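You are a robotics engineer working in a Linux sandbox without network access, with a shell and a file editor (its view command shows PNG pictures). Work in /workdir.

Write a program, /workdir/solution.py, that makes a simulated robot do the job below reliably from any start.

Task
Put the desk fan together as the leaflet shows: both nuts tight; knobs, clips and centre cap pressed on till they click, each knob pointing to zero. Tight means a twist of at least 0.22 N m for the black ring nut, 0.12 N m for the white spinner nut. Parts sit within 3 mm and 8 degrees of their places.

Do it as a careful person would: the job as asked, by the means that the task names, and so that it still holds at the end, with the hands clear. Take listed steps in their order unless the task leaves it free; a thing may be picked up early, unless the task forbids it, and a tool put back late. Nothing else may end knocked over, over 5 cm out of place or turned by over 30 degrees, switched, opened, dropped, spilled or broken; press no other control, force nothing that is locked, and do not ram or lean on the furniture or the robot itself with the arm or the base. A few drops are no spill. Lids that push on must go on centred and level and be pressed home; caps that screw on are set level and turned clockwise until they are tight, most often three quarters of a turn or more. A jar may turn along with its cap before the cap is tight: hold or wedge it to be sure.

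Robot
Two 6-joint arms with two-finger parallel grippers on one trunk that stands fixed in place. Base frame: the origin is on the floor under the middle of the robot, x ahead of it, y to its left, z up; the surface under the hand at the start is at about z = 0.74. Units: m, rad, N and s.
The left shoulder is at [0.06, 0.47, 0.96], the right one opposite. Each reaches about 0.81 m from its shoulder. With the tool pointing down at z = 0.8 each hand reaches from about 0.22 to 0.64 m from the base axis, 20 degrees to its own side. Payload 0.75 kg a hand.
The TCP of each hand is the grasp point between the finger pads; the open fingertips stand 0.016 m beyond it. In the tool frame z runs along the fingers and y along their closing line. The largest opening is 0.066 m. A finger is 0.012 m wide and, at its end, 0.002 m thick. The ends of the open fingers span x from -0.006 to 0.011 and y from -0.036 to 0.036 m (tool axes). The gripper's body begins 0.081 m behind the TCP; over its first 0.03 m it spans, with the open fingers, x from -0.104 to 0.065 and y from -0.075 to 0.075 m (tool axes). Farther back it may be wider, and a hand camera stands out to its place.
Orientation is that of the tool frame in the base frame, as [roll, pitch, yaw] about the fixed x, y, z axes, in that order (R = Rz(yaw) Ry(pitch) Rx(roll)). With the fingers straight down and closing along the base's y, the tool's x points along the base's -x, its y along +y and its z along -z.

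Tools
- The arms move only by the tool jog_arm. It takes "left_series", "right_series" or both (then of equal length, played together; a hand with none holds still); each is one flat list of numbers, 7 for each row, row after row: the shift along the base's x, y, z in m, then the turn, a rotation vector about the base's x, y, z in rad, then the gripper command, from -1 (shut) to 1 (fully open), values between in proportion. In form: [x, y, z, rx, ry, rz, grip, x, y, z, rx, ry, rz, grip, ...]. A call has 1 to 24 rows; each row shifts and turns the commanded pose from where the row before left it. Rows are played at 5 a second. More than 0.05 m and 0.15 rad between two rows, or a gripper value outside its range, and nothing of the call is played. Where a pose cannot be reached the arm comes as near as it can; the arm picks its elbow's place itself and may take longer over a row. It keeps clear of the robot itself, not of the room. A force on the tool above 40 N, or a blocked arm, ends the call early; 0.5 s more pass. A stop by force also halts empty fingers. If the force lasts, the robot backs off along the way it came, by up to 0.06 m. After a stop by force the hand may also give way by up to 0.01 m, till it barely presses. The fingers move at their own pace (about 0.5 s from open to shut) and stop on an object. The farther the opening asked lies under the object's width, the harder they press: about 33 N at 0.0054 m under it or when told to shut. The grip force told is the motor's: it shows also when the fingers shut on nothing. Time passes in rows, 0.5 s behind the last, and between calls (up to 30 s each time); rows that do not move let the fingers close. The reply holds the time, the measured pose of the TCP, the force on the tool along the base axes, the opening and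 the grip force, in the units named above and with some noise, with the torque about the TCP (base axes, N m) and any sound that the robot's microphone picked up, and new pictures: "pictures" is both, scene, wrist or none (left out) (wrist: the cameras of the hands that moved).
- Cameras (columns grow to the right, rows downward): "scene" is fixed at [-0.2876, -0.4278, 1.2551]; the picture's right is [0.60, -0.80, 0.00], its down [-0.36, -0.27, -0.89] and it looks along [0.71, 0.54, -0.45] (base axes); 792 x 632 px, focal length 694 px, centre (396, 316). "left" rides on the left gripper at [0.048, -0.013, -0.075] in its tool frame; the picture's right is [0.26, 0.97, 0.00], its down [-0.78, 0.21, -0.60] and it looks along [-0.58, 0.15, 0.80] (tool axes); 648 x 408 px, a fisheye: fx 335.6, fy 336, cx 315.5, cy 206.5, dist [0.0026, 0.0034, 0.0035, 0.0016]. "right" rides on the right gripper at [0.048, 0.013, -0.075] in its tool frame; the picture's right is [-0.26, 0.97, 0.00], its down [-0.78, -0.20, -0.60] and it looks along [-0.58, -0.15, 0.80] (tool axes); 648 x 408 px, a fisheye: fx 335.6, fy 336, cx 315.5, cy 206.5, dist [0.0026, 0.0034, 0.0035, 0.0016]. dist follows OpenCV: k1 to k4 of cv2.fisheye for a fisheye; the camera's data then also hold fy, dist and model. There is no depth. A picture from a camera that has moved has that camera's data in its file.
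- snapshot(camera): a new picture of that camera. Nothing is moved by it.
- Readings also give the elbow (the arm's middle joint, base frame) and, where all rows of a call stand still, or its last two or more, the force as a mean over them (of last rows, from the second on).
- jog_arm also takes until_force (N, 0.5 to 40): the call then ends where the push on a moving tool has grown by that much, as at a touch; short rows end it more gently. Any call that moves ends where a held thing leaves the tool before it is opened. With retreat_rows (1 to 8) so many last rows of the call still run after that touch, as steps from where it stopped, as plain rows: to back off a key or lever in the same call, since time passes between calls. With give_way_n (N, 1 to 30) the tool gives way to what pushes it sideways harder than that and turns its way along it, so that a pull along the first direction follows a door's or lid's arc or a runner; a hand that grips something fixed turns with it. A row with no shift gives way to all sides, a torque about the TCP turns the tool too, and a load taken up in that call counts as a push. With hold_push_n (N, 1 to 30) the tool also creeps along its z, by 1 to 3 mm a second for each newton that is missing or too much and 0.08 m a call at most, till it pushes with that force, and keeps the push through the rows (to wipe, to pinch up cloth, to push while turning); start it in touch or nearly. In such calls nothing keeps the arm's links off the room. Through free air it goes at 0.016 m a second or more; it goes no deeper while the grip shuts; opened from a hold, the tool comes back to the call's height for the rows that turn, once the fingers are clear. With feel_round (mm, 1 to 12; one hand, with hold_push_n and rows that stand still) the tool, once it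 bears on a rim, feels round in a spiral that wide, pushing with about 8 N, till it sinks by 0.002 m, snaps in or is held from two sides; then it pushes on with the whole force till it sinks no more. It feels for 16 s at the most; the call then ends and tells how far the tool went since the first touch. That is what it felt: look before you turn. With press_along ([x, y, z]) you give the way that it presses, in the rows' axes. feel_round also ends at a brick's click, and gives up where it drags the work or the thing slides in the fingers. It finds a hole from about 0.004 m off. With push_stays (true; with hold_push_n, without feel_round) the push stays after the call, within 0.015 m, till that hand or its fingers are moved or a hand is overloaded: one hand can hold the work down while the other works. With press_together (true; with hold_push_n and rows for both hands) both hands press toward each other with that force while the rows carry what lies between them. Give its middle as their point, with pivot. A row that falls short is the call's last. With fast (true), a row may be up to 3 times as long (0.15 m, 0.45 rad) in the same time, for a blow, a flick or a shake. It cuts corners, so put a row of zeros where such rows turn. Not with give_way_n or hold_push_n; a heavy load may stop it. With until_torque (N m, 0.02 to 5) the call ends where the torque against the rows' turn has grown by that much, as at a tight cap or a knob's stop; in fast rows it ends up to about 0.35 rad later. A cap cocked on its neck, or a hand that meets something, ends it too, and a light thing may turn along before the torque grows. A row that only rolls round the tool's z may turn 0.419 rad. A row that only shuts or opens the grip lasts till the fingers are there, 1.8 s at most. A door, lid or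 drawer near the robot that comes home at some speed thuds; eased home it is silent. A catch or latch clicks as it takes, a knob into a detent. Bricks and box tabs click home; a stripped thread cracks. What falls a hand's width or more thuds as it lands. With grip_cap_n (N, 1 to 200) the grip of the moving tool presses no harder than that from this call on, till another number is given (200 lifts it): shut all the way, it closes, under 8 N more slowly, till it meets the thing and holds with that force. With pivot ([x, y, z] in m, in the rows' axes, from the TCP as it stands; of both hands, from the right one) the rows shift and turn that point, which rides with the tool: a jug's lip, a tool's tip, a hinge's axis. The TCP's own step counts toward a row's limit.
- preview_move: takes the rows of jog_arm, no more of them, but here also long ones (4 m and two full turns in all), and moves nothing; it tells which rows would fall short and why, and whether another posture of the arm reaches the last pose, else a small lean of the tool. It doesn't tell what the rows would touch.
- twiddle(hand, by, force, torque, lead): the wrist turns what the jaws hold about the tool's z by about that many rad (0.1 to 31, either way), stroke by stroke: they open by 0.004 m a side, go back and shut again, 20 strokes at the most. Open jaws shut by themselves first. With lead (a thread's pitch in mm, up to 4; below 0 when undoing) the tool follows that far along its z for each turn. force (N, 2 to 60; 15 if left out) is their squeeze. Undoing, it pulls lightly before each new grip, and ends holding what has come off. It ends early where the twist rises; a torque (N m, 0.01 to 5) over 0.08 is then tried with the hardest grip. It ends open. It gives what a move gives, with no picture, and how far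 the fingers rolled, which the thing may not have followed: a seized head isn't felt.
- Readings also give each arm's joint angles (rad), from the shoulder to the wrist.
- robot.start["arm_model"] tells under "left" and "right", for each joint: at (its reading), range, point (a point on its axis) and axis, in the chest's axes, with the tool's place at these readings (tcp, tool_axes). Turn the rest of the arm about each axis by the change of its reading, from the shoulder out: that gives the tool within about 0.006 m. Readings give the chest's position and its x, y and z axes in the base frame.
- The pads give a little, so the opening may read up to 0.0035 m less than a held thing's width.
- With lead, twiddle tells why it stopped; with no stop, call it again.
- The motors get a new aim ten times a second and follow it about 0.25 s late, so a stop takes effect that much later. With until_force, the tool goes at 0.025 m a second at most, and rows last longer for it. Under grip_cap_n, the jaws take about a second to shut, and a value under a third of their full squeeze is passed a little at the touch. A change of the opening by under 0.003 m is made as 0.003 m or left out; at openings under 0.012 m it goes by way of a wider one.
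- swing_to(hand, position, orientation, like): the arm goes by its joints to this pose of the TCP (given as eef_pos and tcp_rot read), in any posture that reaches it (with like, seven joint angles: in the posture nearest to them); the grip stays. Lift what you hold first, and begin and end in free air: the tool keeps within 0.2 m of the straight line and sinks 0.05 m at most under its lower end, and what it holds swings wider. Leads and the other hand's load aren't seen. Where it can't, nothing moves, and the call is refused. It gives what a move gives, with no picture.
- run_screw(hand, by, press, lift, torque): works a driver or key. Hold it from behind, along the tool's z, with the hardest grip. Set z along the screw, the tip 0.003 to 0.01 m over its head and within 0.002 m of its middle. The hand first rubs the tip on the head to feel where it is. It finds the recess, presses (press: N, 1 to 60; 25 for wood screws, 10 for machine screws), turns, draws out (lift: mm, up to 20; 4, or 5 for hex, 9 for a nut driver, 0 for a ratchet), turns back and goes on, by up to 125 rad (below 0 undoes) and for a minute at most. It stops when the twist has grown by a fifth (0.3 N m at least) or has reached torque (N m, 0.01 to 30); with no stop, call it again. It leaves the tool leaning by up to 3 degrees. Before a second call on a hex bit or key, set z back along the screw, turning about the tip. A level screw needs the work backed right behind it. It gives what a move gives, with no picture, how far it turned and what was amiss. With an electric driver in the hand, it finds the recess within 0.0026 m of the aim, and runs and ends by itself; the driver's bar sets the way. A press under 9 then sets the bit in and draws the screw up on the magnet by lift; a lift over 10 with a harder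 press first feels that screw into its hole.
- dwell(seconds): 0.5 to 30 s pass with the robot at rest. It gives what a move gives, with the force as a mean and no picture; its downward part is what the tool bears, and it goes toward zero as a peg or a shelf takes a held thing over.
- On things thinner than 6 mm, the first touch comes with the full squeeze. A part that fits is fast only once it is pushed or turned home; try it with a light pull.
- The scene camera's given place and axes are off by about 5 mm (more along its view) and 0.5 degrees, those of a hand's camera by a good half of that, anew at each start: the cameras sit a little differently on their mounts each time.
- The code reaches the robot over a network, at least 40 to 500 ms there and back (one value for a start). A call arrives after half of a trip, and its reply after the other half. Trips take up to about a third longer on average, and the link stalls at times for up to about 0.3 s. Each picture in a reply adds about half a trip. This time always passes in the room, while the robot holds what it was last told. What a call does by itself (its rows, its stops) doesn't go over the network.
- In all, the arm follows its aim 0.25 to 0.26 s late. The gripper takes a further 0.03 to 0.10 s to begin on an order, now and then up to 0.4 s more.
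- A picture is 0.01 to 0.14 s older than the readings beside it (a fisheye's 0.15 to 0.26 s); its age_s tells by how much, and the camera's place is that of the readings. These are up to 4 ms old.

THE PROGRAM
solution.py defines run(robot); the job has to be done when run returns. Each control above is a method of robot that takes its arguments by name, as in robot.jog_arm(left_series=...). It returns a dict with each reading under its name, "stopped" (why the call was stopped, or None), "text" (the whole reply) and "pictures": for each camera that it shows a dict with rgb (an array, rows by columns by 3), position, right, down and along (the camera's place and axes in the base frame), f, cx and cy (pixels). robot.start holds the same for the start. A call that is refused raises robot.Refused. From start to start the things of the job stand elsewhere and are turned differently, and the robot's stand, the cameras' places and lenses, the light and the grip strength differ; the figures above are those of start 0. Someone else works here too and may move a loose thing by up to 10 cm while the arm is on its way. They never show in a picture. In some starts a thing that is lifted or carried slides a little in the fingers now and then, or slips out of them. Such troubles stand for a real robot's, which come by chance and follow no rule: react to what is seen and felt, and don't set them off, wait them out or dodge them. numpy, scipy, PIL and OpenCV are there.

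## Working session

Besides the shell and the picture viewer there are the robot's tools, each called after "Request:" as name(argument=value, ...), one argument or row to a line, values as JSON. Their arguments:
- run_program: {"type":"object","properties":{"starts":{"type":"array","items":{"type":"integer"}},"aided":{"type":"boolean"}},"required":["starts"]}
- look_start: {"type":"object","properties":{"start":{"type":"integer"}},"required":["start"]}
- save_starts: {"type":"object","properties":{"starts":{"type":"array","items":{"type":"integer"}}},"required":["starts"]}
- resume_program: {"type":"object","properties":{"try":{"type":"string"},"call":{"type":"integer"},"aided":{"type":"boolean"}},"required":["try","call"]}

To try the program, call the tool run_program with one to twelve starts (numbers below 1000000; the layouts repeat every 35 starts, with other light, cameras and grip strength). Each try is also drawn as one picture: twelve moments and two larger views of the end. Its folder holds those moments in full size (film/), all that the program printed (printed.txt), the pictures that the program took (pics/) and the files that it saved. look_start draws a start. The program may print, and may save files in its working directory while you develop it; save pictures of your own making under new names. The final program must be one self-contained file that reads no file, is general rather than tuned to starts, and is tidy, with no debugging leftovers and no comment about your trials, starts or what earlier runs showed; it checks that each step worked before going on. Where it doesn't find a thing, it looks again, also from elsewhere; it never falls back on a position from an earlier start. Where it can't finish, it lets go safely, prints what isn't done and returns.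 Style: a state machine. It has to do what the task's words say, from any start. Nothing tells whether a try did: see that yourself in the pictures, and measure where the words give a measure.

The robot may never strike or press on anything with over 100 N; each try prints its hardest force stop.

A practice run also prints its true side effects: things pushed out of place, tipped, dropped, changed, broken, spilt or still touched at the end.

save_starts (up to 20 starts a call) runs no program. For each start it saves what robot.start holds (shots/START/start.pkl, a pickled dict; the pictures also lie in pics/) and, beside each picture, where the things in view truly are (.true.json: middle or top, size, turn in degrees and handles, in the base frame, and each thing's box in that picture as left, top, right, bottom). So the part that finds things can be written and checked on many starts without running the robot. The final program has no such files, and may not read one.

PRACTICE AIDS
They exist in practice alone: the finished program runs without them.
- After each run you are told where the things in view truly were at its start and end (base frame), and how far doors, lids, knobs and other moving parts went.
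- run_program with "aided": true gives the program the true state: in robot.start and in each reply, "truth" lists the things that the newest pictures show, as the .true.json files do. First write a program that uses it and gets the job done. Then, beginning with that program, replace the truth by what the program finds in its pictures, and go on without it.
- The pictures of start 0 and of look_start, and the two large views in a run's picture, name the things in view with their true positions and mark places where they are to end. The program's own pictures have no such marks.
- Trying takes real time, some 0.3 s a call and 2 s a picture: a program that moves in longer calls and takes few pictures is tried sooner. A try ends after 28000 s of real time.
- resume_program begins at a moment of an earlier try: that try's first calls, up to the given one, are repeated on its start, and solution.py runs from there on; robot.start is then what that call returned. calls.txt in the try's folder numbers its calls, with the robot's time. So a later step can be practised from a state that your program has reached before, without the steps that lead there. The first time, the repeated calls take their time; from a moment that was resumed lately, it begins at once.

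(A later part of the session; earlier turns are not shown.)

```bash
cd /workdir; cat src/g_finding.py
```

```text
from f_arm import *  # BUILD-DROP

# ----------------------------------------------------------------------------------------------
# Finding things.  Pictures are laid flat onto a map of the table; a part's colour and size tell
# where it may be, and its edges tell how it lies.
# ----------------------------------------------------------------------------------------------

TABLE_Z, BOARD_Z = 0.74, 0.748
BOARD_HALF = np.array([0.175, 0.39])
CELL = 2 * MM
MAP = np.stack(np.meshgrid(np.arange(0.16, 0.76, CELL), np.arange(-0.68, 0.68, CELL), indexing="ij"), -1)


def overhead(view, z):
    """The picture's log colours on the map at this height; not a number where it shows nothing."""
    points = lifted(MAP.reshape(-1, 2), z)
    pixels = view.project(apply(inverse(view.pose), points))
    offsets = view.pose[:3, 3] - points
    seen = view.sees(pixels) & (offsets[:, 2] > (0.5 if view.fisheye else 0.2) * norm(offsets, axis=1))
    logs = np.log(view.colours(pixels.reshape(MAP.shape)) + 12)
    logs[~seen.reshape(MAP.shape[:2])] = np.nan
    return logs


def standing_out(logs, kind):
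    """For each cell, in how many directions a small part's tint is stronger inside its outline than outside."""
    tint = cv2.GaussianBlur(logs @ kind.tint[0], (0, 0), 0.6)
    total, known = np.zeros((2, *tint.shape), np.float32)
    for angle in np.arange(16) * math.pi / 8:
        inner, outer = (np.roll(tint, np.round(along(angle)[:2] * radius / CELL).astype(int), (0, 1))
                        for radius in (0.65 * kind.radius, 1.1 * kind.radius + 6 * MM))
        contrast = np.tanh((inner - outer) / np.float32(0.35))
        shown = np.isfinite(contrast)
        total += np.where(shown, contrast, 0)
        known += shown
    enough = known >= 11
    return enough * cv2.dilate(enough * total / np.maximum(known, 14), np.ones((3, 3), np.uint8)), enough


def tinted(logs, kind, inset):
    """For each cell, how far its colour departs from the board's toward a large part's tint."""
    known = np.isfinite(logs[..., 0])
    sample = logs[known & (inset > 20 * MM)]
    if len(sample) < 1500:
        return np.zeros((2, *known.shape))
    excess = (np.nan_to_num(logs - np.median(sample, 0)) @ kind.tint.T).min(-1)
    if kind is WHITE_GUARD:
        excess = cv2.morphologyEx(np.clip(excess, -0.3, 1), cv2.MORPH_TOPHAT, np.ones((4, 4), np.uint8)) * (excess > 0.2)
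    return np.array([np.clip(excess - 0.1, 0, 1) * ((inset > 0) | (kind.tint is not BRIGHT)), known])


def likelihoods(views, kinds, board):
    """For each kind, a map of how well the pictures agree that such a part lies there."""
    sums = {kind: np.zeros((2, *MAP.shape[:2]), np.float32) for kind in kinds}
    inset, near = board.inset(MAP), board.near(MAP)
    for view in views:
        low, high = overhead(view, BOARD_Z + 7 * MM), overhead(view, BOARD_Z + 22 * MM)
        for kind in sums:
            sums[kind] += standing_out(low, kind) if kind.small else tinted(high, kind, inset) * near
    return {kind: cv2.GaussianBlur(total / (seen + 0.4), (0, 0), 1.5 if kind.small else 0.4 * kind.radius / CELL)
            for kind, (total, seen) in sums.items()}


def peaks(scores, apart, count):
    """The best places of a map with their scores, at least so far apart."""
    scores = scores * (scores == cv2.dilate(scores, np.ones((5, 5), np.uint8)))
    for _ in range(count):
        best = np.unravel_index(np.argmax(scores), scores.shape)
        if scores[best] <= 0:
            return
        yield MAP[best], float(scores[best])
        scores = np.where(norm(MAP - MAP[best], axis=-1) < apart, 0, scores)


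class Board:
    """The grey board that the parts lie on or next to."""

    def __init__(self, views):
        slopes = []
        for view in views:
            blue = cv2.GaussianBlur(overhead(view, BOARD_Z) @ np.float32([-1, 0, 1]), (0, 0), 1)
            slopes.append(np.clip(np.gradient(blue), -0.05, 0.05))
        slopes = (np.nansum(slopes, 0) / (np.isfinite(slopes).sum(0) + 1)).astype(np.float32)
        middle = (np.array(MAP.shape[:2]) - 1) / 2
        half = np.round(BOARD_HALF / CELL).astype(int)
        options = []
        for yaw in np.arange(-10, 10.1, 0.5) * DEG:
            spin = rot_z(yaw)[:2, :2]
            warp = np.c_[spin.T, middle[::-1] - spin.T @ middle[::-1]]
            score = 0
            for axis in (0, 1):
                slope = cv2.warpAffine(slopes[axis], warp, MAP.shape[1::-1], flags=cv2.INTER_LINEAR | cv2.WARP_INVERSE_MAP)
                line = cv2.blur(slope, (2 * half[1], 1) if axis == 0 else (1, 2 * half[0]), borderType=cv2.BORDER_CONSTANT)
                score = score + np.roll(line, half[axis], axis) - np.roll(line, -half[axis], axis)
            best = np.unravel_index(np.argmax(score), score.shape)
            options.append((score[best], yaw, MAP[0, 0] + (middle + spin @ (best - middle)) * CELL))
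        _, yaw, centre = max(options, key=lambda option: option[0])
        self.pose = pose([*centre, BOARD_Z], rot_z(yaw))

    def local(self, points):
        return (np.asarray(points)[..., :2] - self.pose[:2, 3]) @ self.pose[:2, :2]

    def inset(self, points):
        """How far inside the board's edge these points lie."""
        return (BOARD_HALF - np.abs(self.local(points))).min(-1)

    def near(self, points):
        """Which points lie on the board or beside it, short of the leaflet behind."""
        return (self.inset(points) > -0.16) & (np.abs(self.local(points)[..., 0]) < BOARD_HALF[0] + 0.04)

    def ground(self, points):
        return np.where(self.inset(points) > -3 * MM, BOARD_Z, TABLE_Z)

    def outward(self, point):
        """The heading of the nearest edge."""
        local = self.local(point)
        axis = np.argmin(BOARD_HALF - np.abs(local))
        return heading(self.pose[:2, axis] * np.sign(local[axis]))


def lying(kind, place, rotation, ground):
    """The pose of a part, turned so, whose middle is over the place and whose foot is at that height."""
    where = pose([*place, 0] - rotation[:, 2] * kind.height / 2, rotation)
    return raised(where, ground - apply(where, kind.skin)[:, 2].min())


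def ways_to_lie(kind, place, board):
    """Groups of poses in which such a part may rest at the place, each with how far it may tilt
    from them and how likely it is."""
    spins = [rot_z(yaw * DEG) for yaw in range(0, 1 if kind.small else kind.period, 15)]
    inset = board.inset(place)
    grounds = [z for z, near in ((BOARD_Z, inset > -10 * MM), (TABLE_Z, inset < 10 * MM - 0.8 * kind.radius)) if near]
    groups = [([lying(kind, place, spin, z) for spin in spins], 0.5 * DEG, 1.0) for z in grounds]
    if -kind.radius - 10 * MM < inset < 10 * MM:
        out = board.outward(place)
        least = math.asin(min((BOARD_Z - TABLE_Z) / (2 * kind.radius), 1))
        tips = [rot_z(out) @ rot_y(tilt) for tilt in least * np.array([1.1, 1.5, 1.9]) if tilt < 50 * DEG]
        groups.append(([lying(kind, place, tip @ spin, TABLE_Z) for tip in tips for spin in spins], 4 * DEG, 0.93))
    if kind.small:
        sides = [rot_z(yaw * DEG) @ rot_y(90 * DEG) for yaw in range(0, 180, 20)]
        groups.append(([lying(kind, place, side, board.ground(place)) for side in sides], 1 * DEG, 0.85))
    return groups


def spun(where, kind, step):
    """The pose turned about its own axis through all that the kind's symmetry leaves open."""
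    return [where @ round_about(yaw) for yaw in range(0, kind.period or 1, step)]


def pointed(view, where):
    """A knob's pose, turned so that its y runs along the light mark on its top."""
    turns = spun(where, SPEED_KNOB, 5)
    mark = np.linspace((0, 3, 16), (0, 9.5, 16), 6) * MM
    pixels = np.array([view.project(apply(inverse(view.pose) @ turned, mark)) for turned in turns])
    light = view.colours(pixels)[..., 1] * view.sees(pixels.reshape(-1, 2)).reshape(pixels.shape[:2])
    return turns[np.argmax(light.mean(1))]


def pin_down(view, kind, guesses, shift, twist, reach=0.0, blockers=()):
    """Like sight, and with a second search for the turn about the axis where small marks alone show it."""
    fit = sight(view, kind.body, guesses, shift, twist, reach, blockers)
    if kind in KNOBS:
        return sight(view, kind.body, [pointed(view, fit.pose)], shift, twist, 0.0, blockers)
    if kind.small or not reach:
        return fit
    again = sight(view, kind.body, spun(fit.pose, kind, kind.period // 18), shift, twist, 5 * MM, blockers)
    return max(fit, again, key=lambda fit: fit.support)


def examine(views, kind, place, board, reach, blockers=()):
    """How such a part lies near the place, as these pictures show it."""
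    options = []
    for guesses, tilt, odds in ways_to_lie(kind, place, board):
        fits = [pin_down(view, kind, guesses, (reach, reach, 1 * MM), (tilt, tilt, 10 * DEG), reach, blockers) for view in views]
        best = max(fits, key=lambda fit: fit.support)
        apart = np.mean([min(norm(Thing(kind, fit.pose).middle - Thing(kind, best.pose).middle), 8 * MM) for fit in fits])
        options.append((np.mean([fit.support for fit in fits]) * odds - apart / (25 * MM), best))
    return max(options, key=lambda option: option[0])[1]


def best_views(views, kind, place):
    """The pictures that show most of such a part at the place, the nearest and fullest first."""
    points = kind.skin[::7] + [*place, BOARD_Z]
    shares = {view: view.sees(view.project(apply(inverse(view.pose), points))).mean() for view in views}
    return sorted((view for view in views if shares[view] > (0.95 if kind.small else 0.5)),
                  key=lambda view: norm(view.pose[:3, 3] - points.mean(0)) / shares[view])


def find_things(views, kinds, board, known=()):
    """The parts of these kinds that the pictures show besides those that are known.  Larger ones
    are sought first, since a piece of one may look like a smaller one."""
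    things, maps = [], likelihoods(views, kinds, board)
    find_things.options = []
    for kind in sorted(maps, key=lambda kind: -kind.radius):
        others = [*known, *things]
        blockers = [(thing.kind.body, thing.pose) for thing in others if not thing.kind.small]
        options = []
        for place, score in peaks(maps[kind] * board.near(MAP), min(2 * kind.radius, 50 * MM), 20):
            if score < 0.3 * kind.small or sum(support > 0.75 for support, _ in options) >= kinds.count(kind):
                break
            showing = best_views(views, kind, place)[:3]
            if showing and not any(thing.covers(place) for thing in others):
                fit = examine(showing, kind, place, board, 7 * MM if kind.small else 30 * MM, blockers)
                options.append((fit.support * (0.5 + 0.6 * score if kind.small else 1), Thing(kind, fit.pose)))
                find_things.options.append((options[-1][1], fit.support, score))
        options.sort(key=lambda option: -option[0])
        things += [thing for support, thing in options[:kinds.count(kind)] if support > 0.55]
    return things


def level_at(x, y, yaw):
    return pose([x, y, BOARD_Z], rot_z(yaw))


def find_landmarks(views, board):
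    """The stand and the guards on the board, from cameras that may be some degrees off."""
    marks = []
    find_landmarks.log = []
    for kind, scores in likelihoods(views, (STAND, *GUARDS), board).items():
        for place, _ in peaks(scores, 70 * MM, 5):
            fits = [pin_down(view, kind, spun(level_at(*place, 0), kind, 15), 20 * MM, (3 * DEG, 3 * DEG, 10 * DEG), 55 * MM)
                    for view in best_views(views, kind, place)[:3]]
            best = max(fits, key=lambda fit: fit.support, default=Fit(None))
            find_landmarks.log.append((kind.name[:5], [round(f.support, 2) for f in fits]))
            if best.support > 0.56:
                marks.append(Thing(kind, level_at(*best.pose[:2, 3], yaw_of(best.pose))))
                break
    return marks


class Gauge:
    """Finds each arm's joint offsets from how large parts that stand on the board show in its pictures."""

    def __init__(self, arms):
        self.arms, self.sightings = arms, []
        self.places = np.zeros((0, 3))

    def misses(self, x, sightings):
        errors, places = dict(zip(self.arms, x[:18].reshape(2, 9))), x[18:].reshape(-1, 3)
        rows = [(errors[arm] - USUAL_ERRORS) / np.repeat([0.04, 2 * MM, 4 * MM], [6, 2, 1]) for arm in self.arms]
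        rows.append((places - self.places).ravel())
        for arm, joints, number, where, weight in sightings:
            camera = arm.tool_at(joints, errors[arm]) @ arm.mount
            miss = weight @ difference(inverse(camera) @ level_at(*places[number]), where)
            rows.append(miss / (1 + miss @ miss / 40) ** 0.25)
        return np.concatenate(rows)

    def add(self, marks, views, doubt):
        """Take these pictures of the marks into account.  The marks may lie off by the doubt."""
        first = len(self.places)
        self.places = np.r_[self.places, [[*mark.pose[:2, 3], yaw_of(mark.pose)] for mark in marks]]
        for reach in (doubt, 8 * MM):
            twist, sightings = reach / 0.5, list(self.sightings)
            for number, mark in enumerate(marks, first):
                for view in best_views(views, mark.kind, mark.pose[:2, 3]):
                    guesses = [mark.pose @ pose(rotation=rot_z(yaw)) for yaw in (0, -twist, twist)]
                    fit = sight(view, mark.kind.body, guesses, reach / 2, twist, reach)
                    if fit.support > 0.55 and fit.count > 150:
                        weight = np.linalg.cholesky(np.linalg.inv(fit.covariance + spread_of(0.3 * MM, 0.002))).T
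                        sightings.append((view.arm, view.joints, number, fit.where, weight))
            x = np.r_[self.arms[0].errors, self.arms[1].errors, self.places.ravel()]
            x = least_squares(self.misses, x, x_scale=0.01, args=(sightings,), max_nfev=15).x
            self.arms[0].errors, self.arms[1].errors = x[:18].reshape(2, 9)
            self.places = x[18:].reshape(-1, 3)
            for mark, place in zip(marks, self.places[first:]):
                mark.pose = level_at(*place)
            for view in views:
                view.arm.locate(view)
        self.sightings = sightings

    @property
    def sure(self):
        return all(sum(sighting[0] is arm for sighting in self.sightings) >= 3 for arm in self.arms)
```

```bash
cd /workdir; cat src/h_room.py
```

```text
from g_finding import *  # BUILD-DROP

# ----------------------------------------------------------------------------------------------
# The fan as it grows, and the choice of grasps and ways that keep clear of everything.
# ----------------------------------------------------------------------------------------------

ORDER = (SPEED_KNOB, TIMER_KNOB, WHITE_GUARD, RING_NUT, SPACER, PROPELLER, SPINNER_NUT, TEAL_GUARD,
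         CLIP, CLIP, CLIP, CLIP, CAP)


class Seat:
    """Where a part goes.  Heights of its underside above the stand's, in millimetres: at the top of
    what it must pass, at the mouth of its fit, where it rests unforced, and where it ends."""

    def __init__(self, top, mouth, rest, end, places=((0, 0),)):
        self.top, self.mouth, self.rest, self.end = np.array([top, mouth, rest, end]) * MM
        self.places = [placed(x, y, end) for x, y in places]


SEATS = {
    SPEED_KNOB: Seat(30.5, 30.5, 22.5, 21.5, [(-KNOB_X, KNOB_Y)]),
    TIMER_KNOB: Seat(30.5, 30.5, 22.5, 21.5, [(KNOB_X, KNOB_Y)]),
    WHITE_GUARD: Seat(144, 93.1, 87.8, 87.8),
    RING_NUT: Seat(144, 106.4, 98.7, 93.5),
    SPACER: Seat(144, 144, 105.5, 105.5),
    PROPELLER: Seat(144, 144, 114, 114),
    SPINNER_NUT: Seat(144, 144, 141.5, 134.5),
    TEAL_GUARD: Seat(149, 136.8, 124.3, 124.3),
    CLIP: Seat(136.8, 136.8, 130.5, 129, [TAB_RADIUS * along(angle * DEG)[:2] for angle in TAB_ANGLES]),
    CAP: Seat(167.8, 167.8, 159.5, 157.5),
}
BLADE_DISC = Solid(62, (4, 16), shows="")
PINS = Body(WHITE_GUARD.body.solids[3::2])
NECK_AND_SHAFT = Body(STAND.body.solids[4:6])


class Fan:
    """The stand and the parts on it, whose poses are given in the stand's frame."""

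    def __init__(self, where, parts=()):
        self.pose, self.parts = where, list(parts)

    def has(self, kind):
        return any(part.kind is kind for part in self.parts)

    def free_seats(self, kind):
        return [seat for seat in SEATS[kind].places
                if all(norm(seat[:3, 3] - part.pose[:3, 3]) > 3 * MM for part in self.parts if part.kind is kind)]

    def at_turn_of(self, kind):
        """The fan as it will be when this kind of part is put on."""
        fan = Fan(self.pose, self.parts)
        for earlier in ORDER[len(self.parts):ORDER.index(kind)]:
            fan.parts.append(Thing(earlier, fan.free_seats(earlier)[0]))
        return fan

    @property
    def body(self):
        """What shows of it from above."""
        shown = {part.kind: part.kind.body for part in self.parts}
        shown[PROPELLER] = Body([PROPELLER.body.solids[0], BLADE_DISC])
        body, hidden = STAND.body, ()
        if self.has(WHITE_GUARD):
            body, hidden = NECK_AND_SHAFT, KNOBS
        if self.has(TEAL_GUARD):
            body, hidden, shown[WHITE_GUARD] = Body([]), (*KNOBS, *NUTS, SPACER, PROPELLER), PINS
        return sum((shown[part.kind].moved(part.pose) for part in self.parts if part.kind not in hidden), body)

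    @property
    def skin(self):
        skins = [apply(part.pose, BLADE_DISC.skin(8 * MM)) if part.kind is PROPELLER else part.skin for part in self.parts]
        return apply(self.pose, np.concatenate([STAND.skin, *skins]))

    def goals(self, kind):
        """The poses in which the part may be put on."""
        step = kind.period if kind in KNOBS + GUARDS else 10
        return np.array([self.pose @ seat @ round_about(yaw) for seat in self.free_seats(kind) for yaw in range(0, 360, step)])


def corners(*spans):
    return np.stack(np.meshgrid(*spans), -1).reshape(-1, 3) * MM


FINGERS = [Hull(finger_points(hull, 1, 0) * MM) for hull in FINGER_HULLS]
HAND_CORNERS = corners((-104, 65), (-75, 75), (-81, -135))
HAND = [Hull(HAND_CORNERS), Hull(corners((-50, 50), (-50, 50), (-135, -250)))]
FIRST_TWIST, LAST_TWIST = -2.6, 2.5
LEANS = np.array([0, 10, 20, 30, 40, 48, -10, -20, -30]) * DEG


def clearance(tool, gap, points):
    """The room that the hand has among these points and over the board, beyond what its big parts need."""
    local = apply(inverse(tool), points)
    beside = np.c_[local[:, 0], np.abs(local[:, 1]) - gap / 2, local[:, 2]]
    return min(FINGERS[0].distance(beside), FINGERS[1].distance(beside) - 2 * MM,
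               *(hull.distance(local) - 5 * MM for hull in HAND), apply(tool, HAND_CORNERS)[:, 2].min() - BOARD_Z - 10 * MM)


def crowding(room, least):
    """The cost of having so little room."""
    return math.inf if room < least else max(0.0, 1 - (room - least) / (5 * MM)) ** 2


def strain(arm, tools):
    """The cost of the arm's postures for these poses of the tool."""
    joints = arm.joints_for(tools)
    slack = arm.slack(joints)
    cost = 2 * np.maximum(0.3 - slack, 0) + 0.1 * joints[..., 3] ** 2 + 0.01 * joints[..., 5] ** 2
    return np.where(slack > 0.02, cost, np.inf)


def as_held(kind, held):
    """A part's pose in the tool's frame once the pads have centred it and set it square."""
    if kind is WHITE_GUARD:
        return held
    axis = held[:3, 2]
    rotation = turn_between(axis, unit(axis * [1, 0, 1])) @ held[:3, :3]
    return pose(apply(held, UP * kind.hold_z) * [1, 0, 1] - rotation[:, 2] * kind.hold_z, rotation)


def grasps(thing, board, leans):
    """Poses of the tool that pinch the part with the closing line level, and their costs."""
    kind, axis, tipped = thing.kind, thing.pose[:3, 2], tilt_of(thing.pose) > 50 * DEG
    if kind is WHITE_GUARD:
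        rims = [thing.pose @ round_about(side + aside) for side in range(0, 360, 90) for aside in (-15, 0, 15)]
        spots = [(apply(rim, (74.2 * MM, 0, kind.hold_z)), heading(rim[:3, 1] * sense)) for rim in rims for sense in (1, -1)]
    else:
        centre = thing.middle if tipped else apply(thing.pose, UP * kind.hold_z)
        spots = [(centre, (0 if thing.upright else heading(axis)) + yaw * DEG) for yaw in range(0, 360, 10)]
    pad = pose((0 if kind in NUTS else -TIP_X * MM, 0, kind.hold_z - kind.tips_z - TIP_Z * MM))
    tips = corners((TIP_X - 4.8, TIP_X + 4.8), np.outer([-1, 1], [kind.width, kind.opening + 4 * MM]).ravel() / 2 / MM, TIP_Z)
    centres, yaws = (np.repeat(column, len(leans), 0) for column in zip(*spots))
    leans = np.tile(leans, len(spots))
    tools = np.tile(np.eye(4), (len(leans), 1, 1))
    tools[:, :3, :3], tools[:, :3, 3] = hand_turn(yaws, leans), centres
    tools = tools @ pad
    ends = tips @ np.swapaxes(tools[:, :3, :3], 1, 2) + tools[:, None, :3, 3]
    lifts = np.maximum((board.ground(ends) + 1.5 * MM - ends[..., 2]).max(1), 0)
    tools[:, 2, 3] += lifts
    skews = np.abs(tools[:, :3, 1] @ axis)
    usable = (skews < (0.1 if tipped else 0.35)) & (ends[..., 2].min(1) + lifts < thing.skin[:, 2].max() - 2.5 * MM)
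    return tools[usable], (np.maximum(0.8 * leans, -1.3 * leans) + 2 * skews + lifts / (8 * MM))[usable]


class Plan:
    """Which arm takes a part how, and where it puts it: on the fan, or down on the board."""

    def __init__(self, arm, grasp, goal, mounts, cost):
        self.arm, self.grasp, self.goal, self.mounts, self.cost = arm, grasp, goal, mounts, cost


class Room:
    """What is known of the table: the board, the fan and the loose parts."""

    def __init__(self, arms, board, fan, things):
        self.arms, self.board, self.fan, self.things = arms, board, fan, things
        across, up = np.meshgrid(np.arange(-0.36, 0.37, 0.012), np.arange(0.0, 0.27, 0.012))
        behind = BOARD_HALF[0] + 0.035 + 0.5 * up
        self.leaflet = apply(board.pose, np.stack([behind, across, up + TABLE_Z - BOARD_Z], -1).reshape(-1, 3))

    def obstacles(self, without=None, near=None, fan=True):
        skins = [thing.skin for thing in self.things if thing is not without] + [self.fan.skin] * fan
        points = np.concatenate([self.leaflet, *skins])
        return points if near is None else points[norm(points[:, :2] - near[:2], axis=1) < 0.28]

    def at_turn_of(self, thing, stand=None):
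        """The room as it will be when this part is put on, with the stand at that pose."""
        room = copy.copy(self)
        room.fan = self.fan.at_turn_of(thing.kind)
        room.fan.pose = self.fan.pose if stand is None else stand
        room.things = [other for other in self.things if ORDER.index(other.kind) >= ORDER.index(thing.kind)]
        return room

    def pick_cost(self, thing, tool, around):
        kind, own = thing.kind, thing.skin
        cost = crowding(min(clearance(raised(tool, h), kind.opening, around) for h in (0, kind.hover)), 2.5 * MM)
        if kind is PROPELLER:
            blades = own[norm(kind.skin[:, :2], axis=1) > 16 * MM]
            return cost + 0.5 * crowding(min(clearance(tool, gap, blades) for gap in (kind.width, kind.opening)), 0.5 * MM)
        return cost + (math.inf if clearance(tool, kind.opening, own) < 0.5 * MM else 0)

    def can_pick(self, thing):
        tools, around = grasps(thing, self.board, LEANS)[0], self.obstacles(thing, thing.middle)
        reached = np.min([strain(arm, tools) + strain(arm, raised(tools, thing.kind.hover)) for arm in self.arms], 0) < math.inf
        return any(self.pick_cost(thing, tool, around) < math.inf for tool in tools[reached])

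    def goal_costs(self, arm, kind, ends, goals, mounts):
        """The costs of these poses of the tool at the goals, as far as posture and sight go."""
        seat = SEATS[kind]
        rise = seat.top - seat.end + 12 * MM if mounts else 30 * MM
        costs = strain(arm, ends) + strain(arm, raised(ends, rise))
        if mounts and kind in NUTS:
            costs += np.abs(arm.joints_for(ends)[..., 5] - FIRST_TWIST)
        if mounts and kind in (*KNOBS, CLIP):
            inward = self.fan.pose[:2, 3] - goals[:, :2, 3]
            facing = -(ends[..., :2, 0] * inward).sum(-1) / norm(inward, axis=-1) / norm(ends[..., :2, 0], axis=-1)
            costs += np.where(facing > (-1 if kind is CLIP else -0.3), 0.3 * (1 - facing), np.inf)
        return costs, rise

    def best_plan(self, thing, goals, mounts, near=None, holder=None):
        """The cheapest way to take the part to one of the goals.  `near` is a plan to stay close
        to, and `holder` an arm that holds the part already."""
        kind, best = thing.kind, None
        around, there = self.obstacles(thing, thing.middle), self.obstacles(thing, goals[0, :3, 3])
        leans = LEANS[:1] if mounts and kind in NUTS else LEANS
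        tools, own_costs = (holder.tool[None], np.zeros(1)) if holder else grasps(thing, self.board, leans)
        if not len(tools):
            return None
        helds = [inverse(tool) @ thing.pose for tool in tools]
        ends = goals[None] @ np.array([inverse(held if holder else as_held(kind, held)) for held in helds])[:, None]
        picks, places = {}, {}
        for arm in [holder] if holder else self.arms:
            costs = own_costs + (0 if holder else strain(arm, tools) + strain(arm, raised(tools, kind.hover)))
            if near:
                costs = costs + [0.3 * (arm is not near.arm or norm(difference(tool, near.grasp)) > 0.1) for tool in tools]
            at_goals, rise = self.goal_costs(arm, kind, ends, goals, mounts)
            costs = costs[:, None] + at_goals
            for i, j in zip(*np.unravel_index(np.argsort(costs, axis=None), costs.shape)):
                if costs[i, j] >= (best.cost if best else math.inf):
                    break
                if i not in picks:
                    picks[i] = 0 if holder else self.pick_cost(thing, tools[i], around)
                if picks[i] < math.inf:
                    key = np.round(ends[i, j] * 1000).astype(int).tobytes()
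                    if key not in places:
                        room = min(clearance(raised(ends[i, j], h), kind.release, there) for h in (0, rise / 2, rise))
                        places[key] = crowding(room, (-1 if holder else 1) * MM if mounts else 4 * MM)
                    cost = costs[i, j] + picks[i] + places[key]
                    if cost < (best.cost if best else math.inf):
                        best = Plan(arm, tools[i], goals[j], mounts, cost)
        return best

    def mounting(self, thing, **options):
        """A plan that takes the part straight onto the fan."""
        return self.best_plan(thing, self.fan.goals(thing.kind), True, **options) if thing.upright else None

    def free_spots(self, thing, stand, reserved):
        """Places on the board with room for the part and for the hand, the handiest first."""
        radius = thing.kind.radius
        spots = MAP[::15, ::15].reshape(-1, 2)
        spots = spots[(self.board.inset(spots) > radius + 20 * MM) & (norm(spots - stand[:2, 3], axis=1) > 0.13 + radius)]
        taken = np.concatenate([self.obstacles(thing), *reserved])[::3, :2]
        room = np.array([norm(taken - spot, axis=1).min() for spot in spots]) - radius
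        reach = np.min([norm(spots - arm.shoulder[:2], axis=1) for arm in self.arms], 0)
        costs = norm(spots - thing.middle[:2], axis=1) + np.abs(reach - 0.45) + 5 * np.maximum(0.07 - room, 0)
        return [spots[k] for k in np.argsort(costs) if room[k] > 25 * MM]

    def ferrying(self, thing, stand, reserved=(), **options):
        """A plan that sets the part down where it can be taken onto the fan, or else between the arms.
        One that lies on its side or its top is turned as far toward upright as the wrist allows."""
        kind, tilt = thing.kind, tilt_of(thing.pose)
        spin = rot_y(-tilt) @ rot_z(-heading(thing.pose[:3, 2])) @ thing.pose[:3, :3]
        tip = rot_y(tilt - 65 * DEG) @ spin if tilt > 70 * DEG else np.eye(3)
        later = self.at_turn_of(thing, stand)
        later.things = [other for other in later.things if other is not thing]

        def goals_at(spot, yaws):
            return np.array([lying(kind, spot, rot_z(yaw * DEG) @ tip, BOARD_Z) for yaw in yaws])

        def onward(spot, yaw):
            return later.mounting(Thing(kind, level_at(*spot, yaw * DEG)))

        if "holder" not in options and not self.can_pick(thing):
            return None
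        spots, yaws, plans = self.free_spots(thing, stand, reserved), range(0, 360, 30), []
        for spot in spots[::2]:
            plan = self.best_plan(thing, goals_at(spot, yaws), False, **options)
            if plan is None:
                continue
            plans.append(plan)
            costs = {yaw: then.cost for yaw in (yaws if kind in KNOBS else [0]) if (then := onward(spot, yaw))}
            if costs and kind in KNOBS:
                good = [yaw for yaw in costs if costs[yaw] < min(costs.values()) + 0.4]
                plan = self.best_plan(thing, goals_at(spot, good), False, **options)
            if costs and plan:
                return plan
            if len(plans) > (8 if kind in KNOBS else 40):
                break
        return min(plans, key=lambda plan: plan.cost + 10 * max(norm(plan.goal[:3, 3] - arm.shoulder) for arm in self.arms),
                   default=None)

    def route(self, arm, target, load=None, held=None):
        """Joint angles that take the tool to the target at the lowest height that is clear."""
        def aloft(tool, height):
            tool = raised(tool, max(0.0, height - tool[2, 3]))
            for _ in range(60):
                if arm.joints_for(tool)[2] > JOINT_RANGE[0, 2]:
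                    break
                tool = pose(3 * MM * unit((arm.shoulder - tool[:3, 3]) * [1, 1, 0])) @ tool
            return tool

        def clear(tool):
            carried = load and (load.kind.hull.distance(apply(inverse(tool @ held), points)) < 15 * MM
                                or apply(tool @ held, load.kind.skin)[:, 2].min() < BOARD_Z + 15 * MM)
            return not carried and tool[2, 3] > BOARD_Z + 35 * MM and clearance(tool, max(arm.opening, arm.gap), points) > 12 * MM

        here, points = arm.tool, self.obstacles(load)
        for height in (0.0, 0.83, 0.87, 0.91, 0.95, 0.98, 1.01):
            first, last = aloft(here, height), aloft(target, height)
            start, end = arm.joints_for(first), arm.joints_for(last)
            count = 2 + int(norm(first[:3, 3] - last[:3, 3]) / 0.015 + np.abs(end - start).max() / 0.15)
            if all(map(clear, arm.tool_at(np.linspace(start, end, count)))):
                break
        return arm.line(here, first) + [start, end, end] + arm.line(last, target)
```

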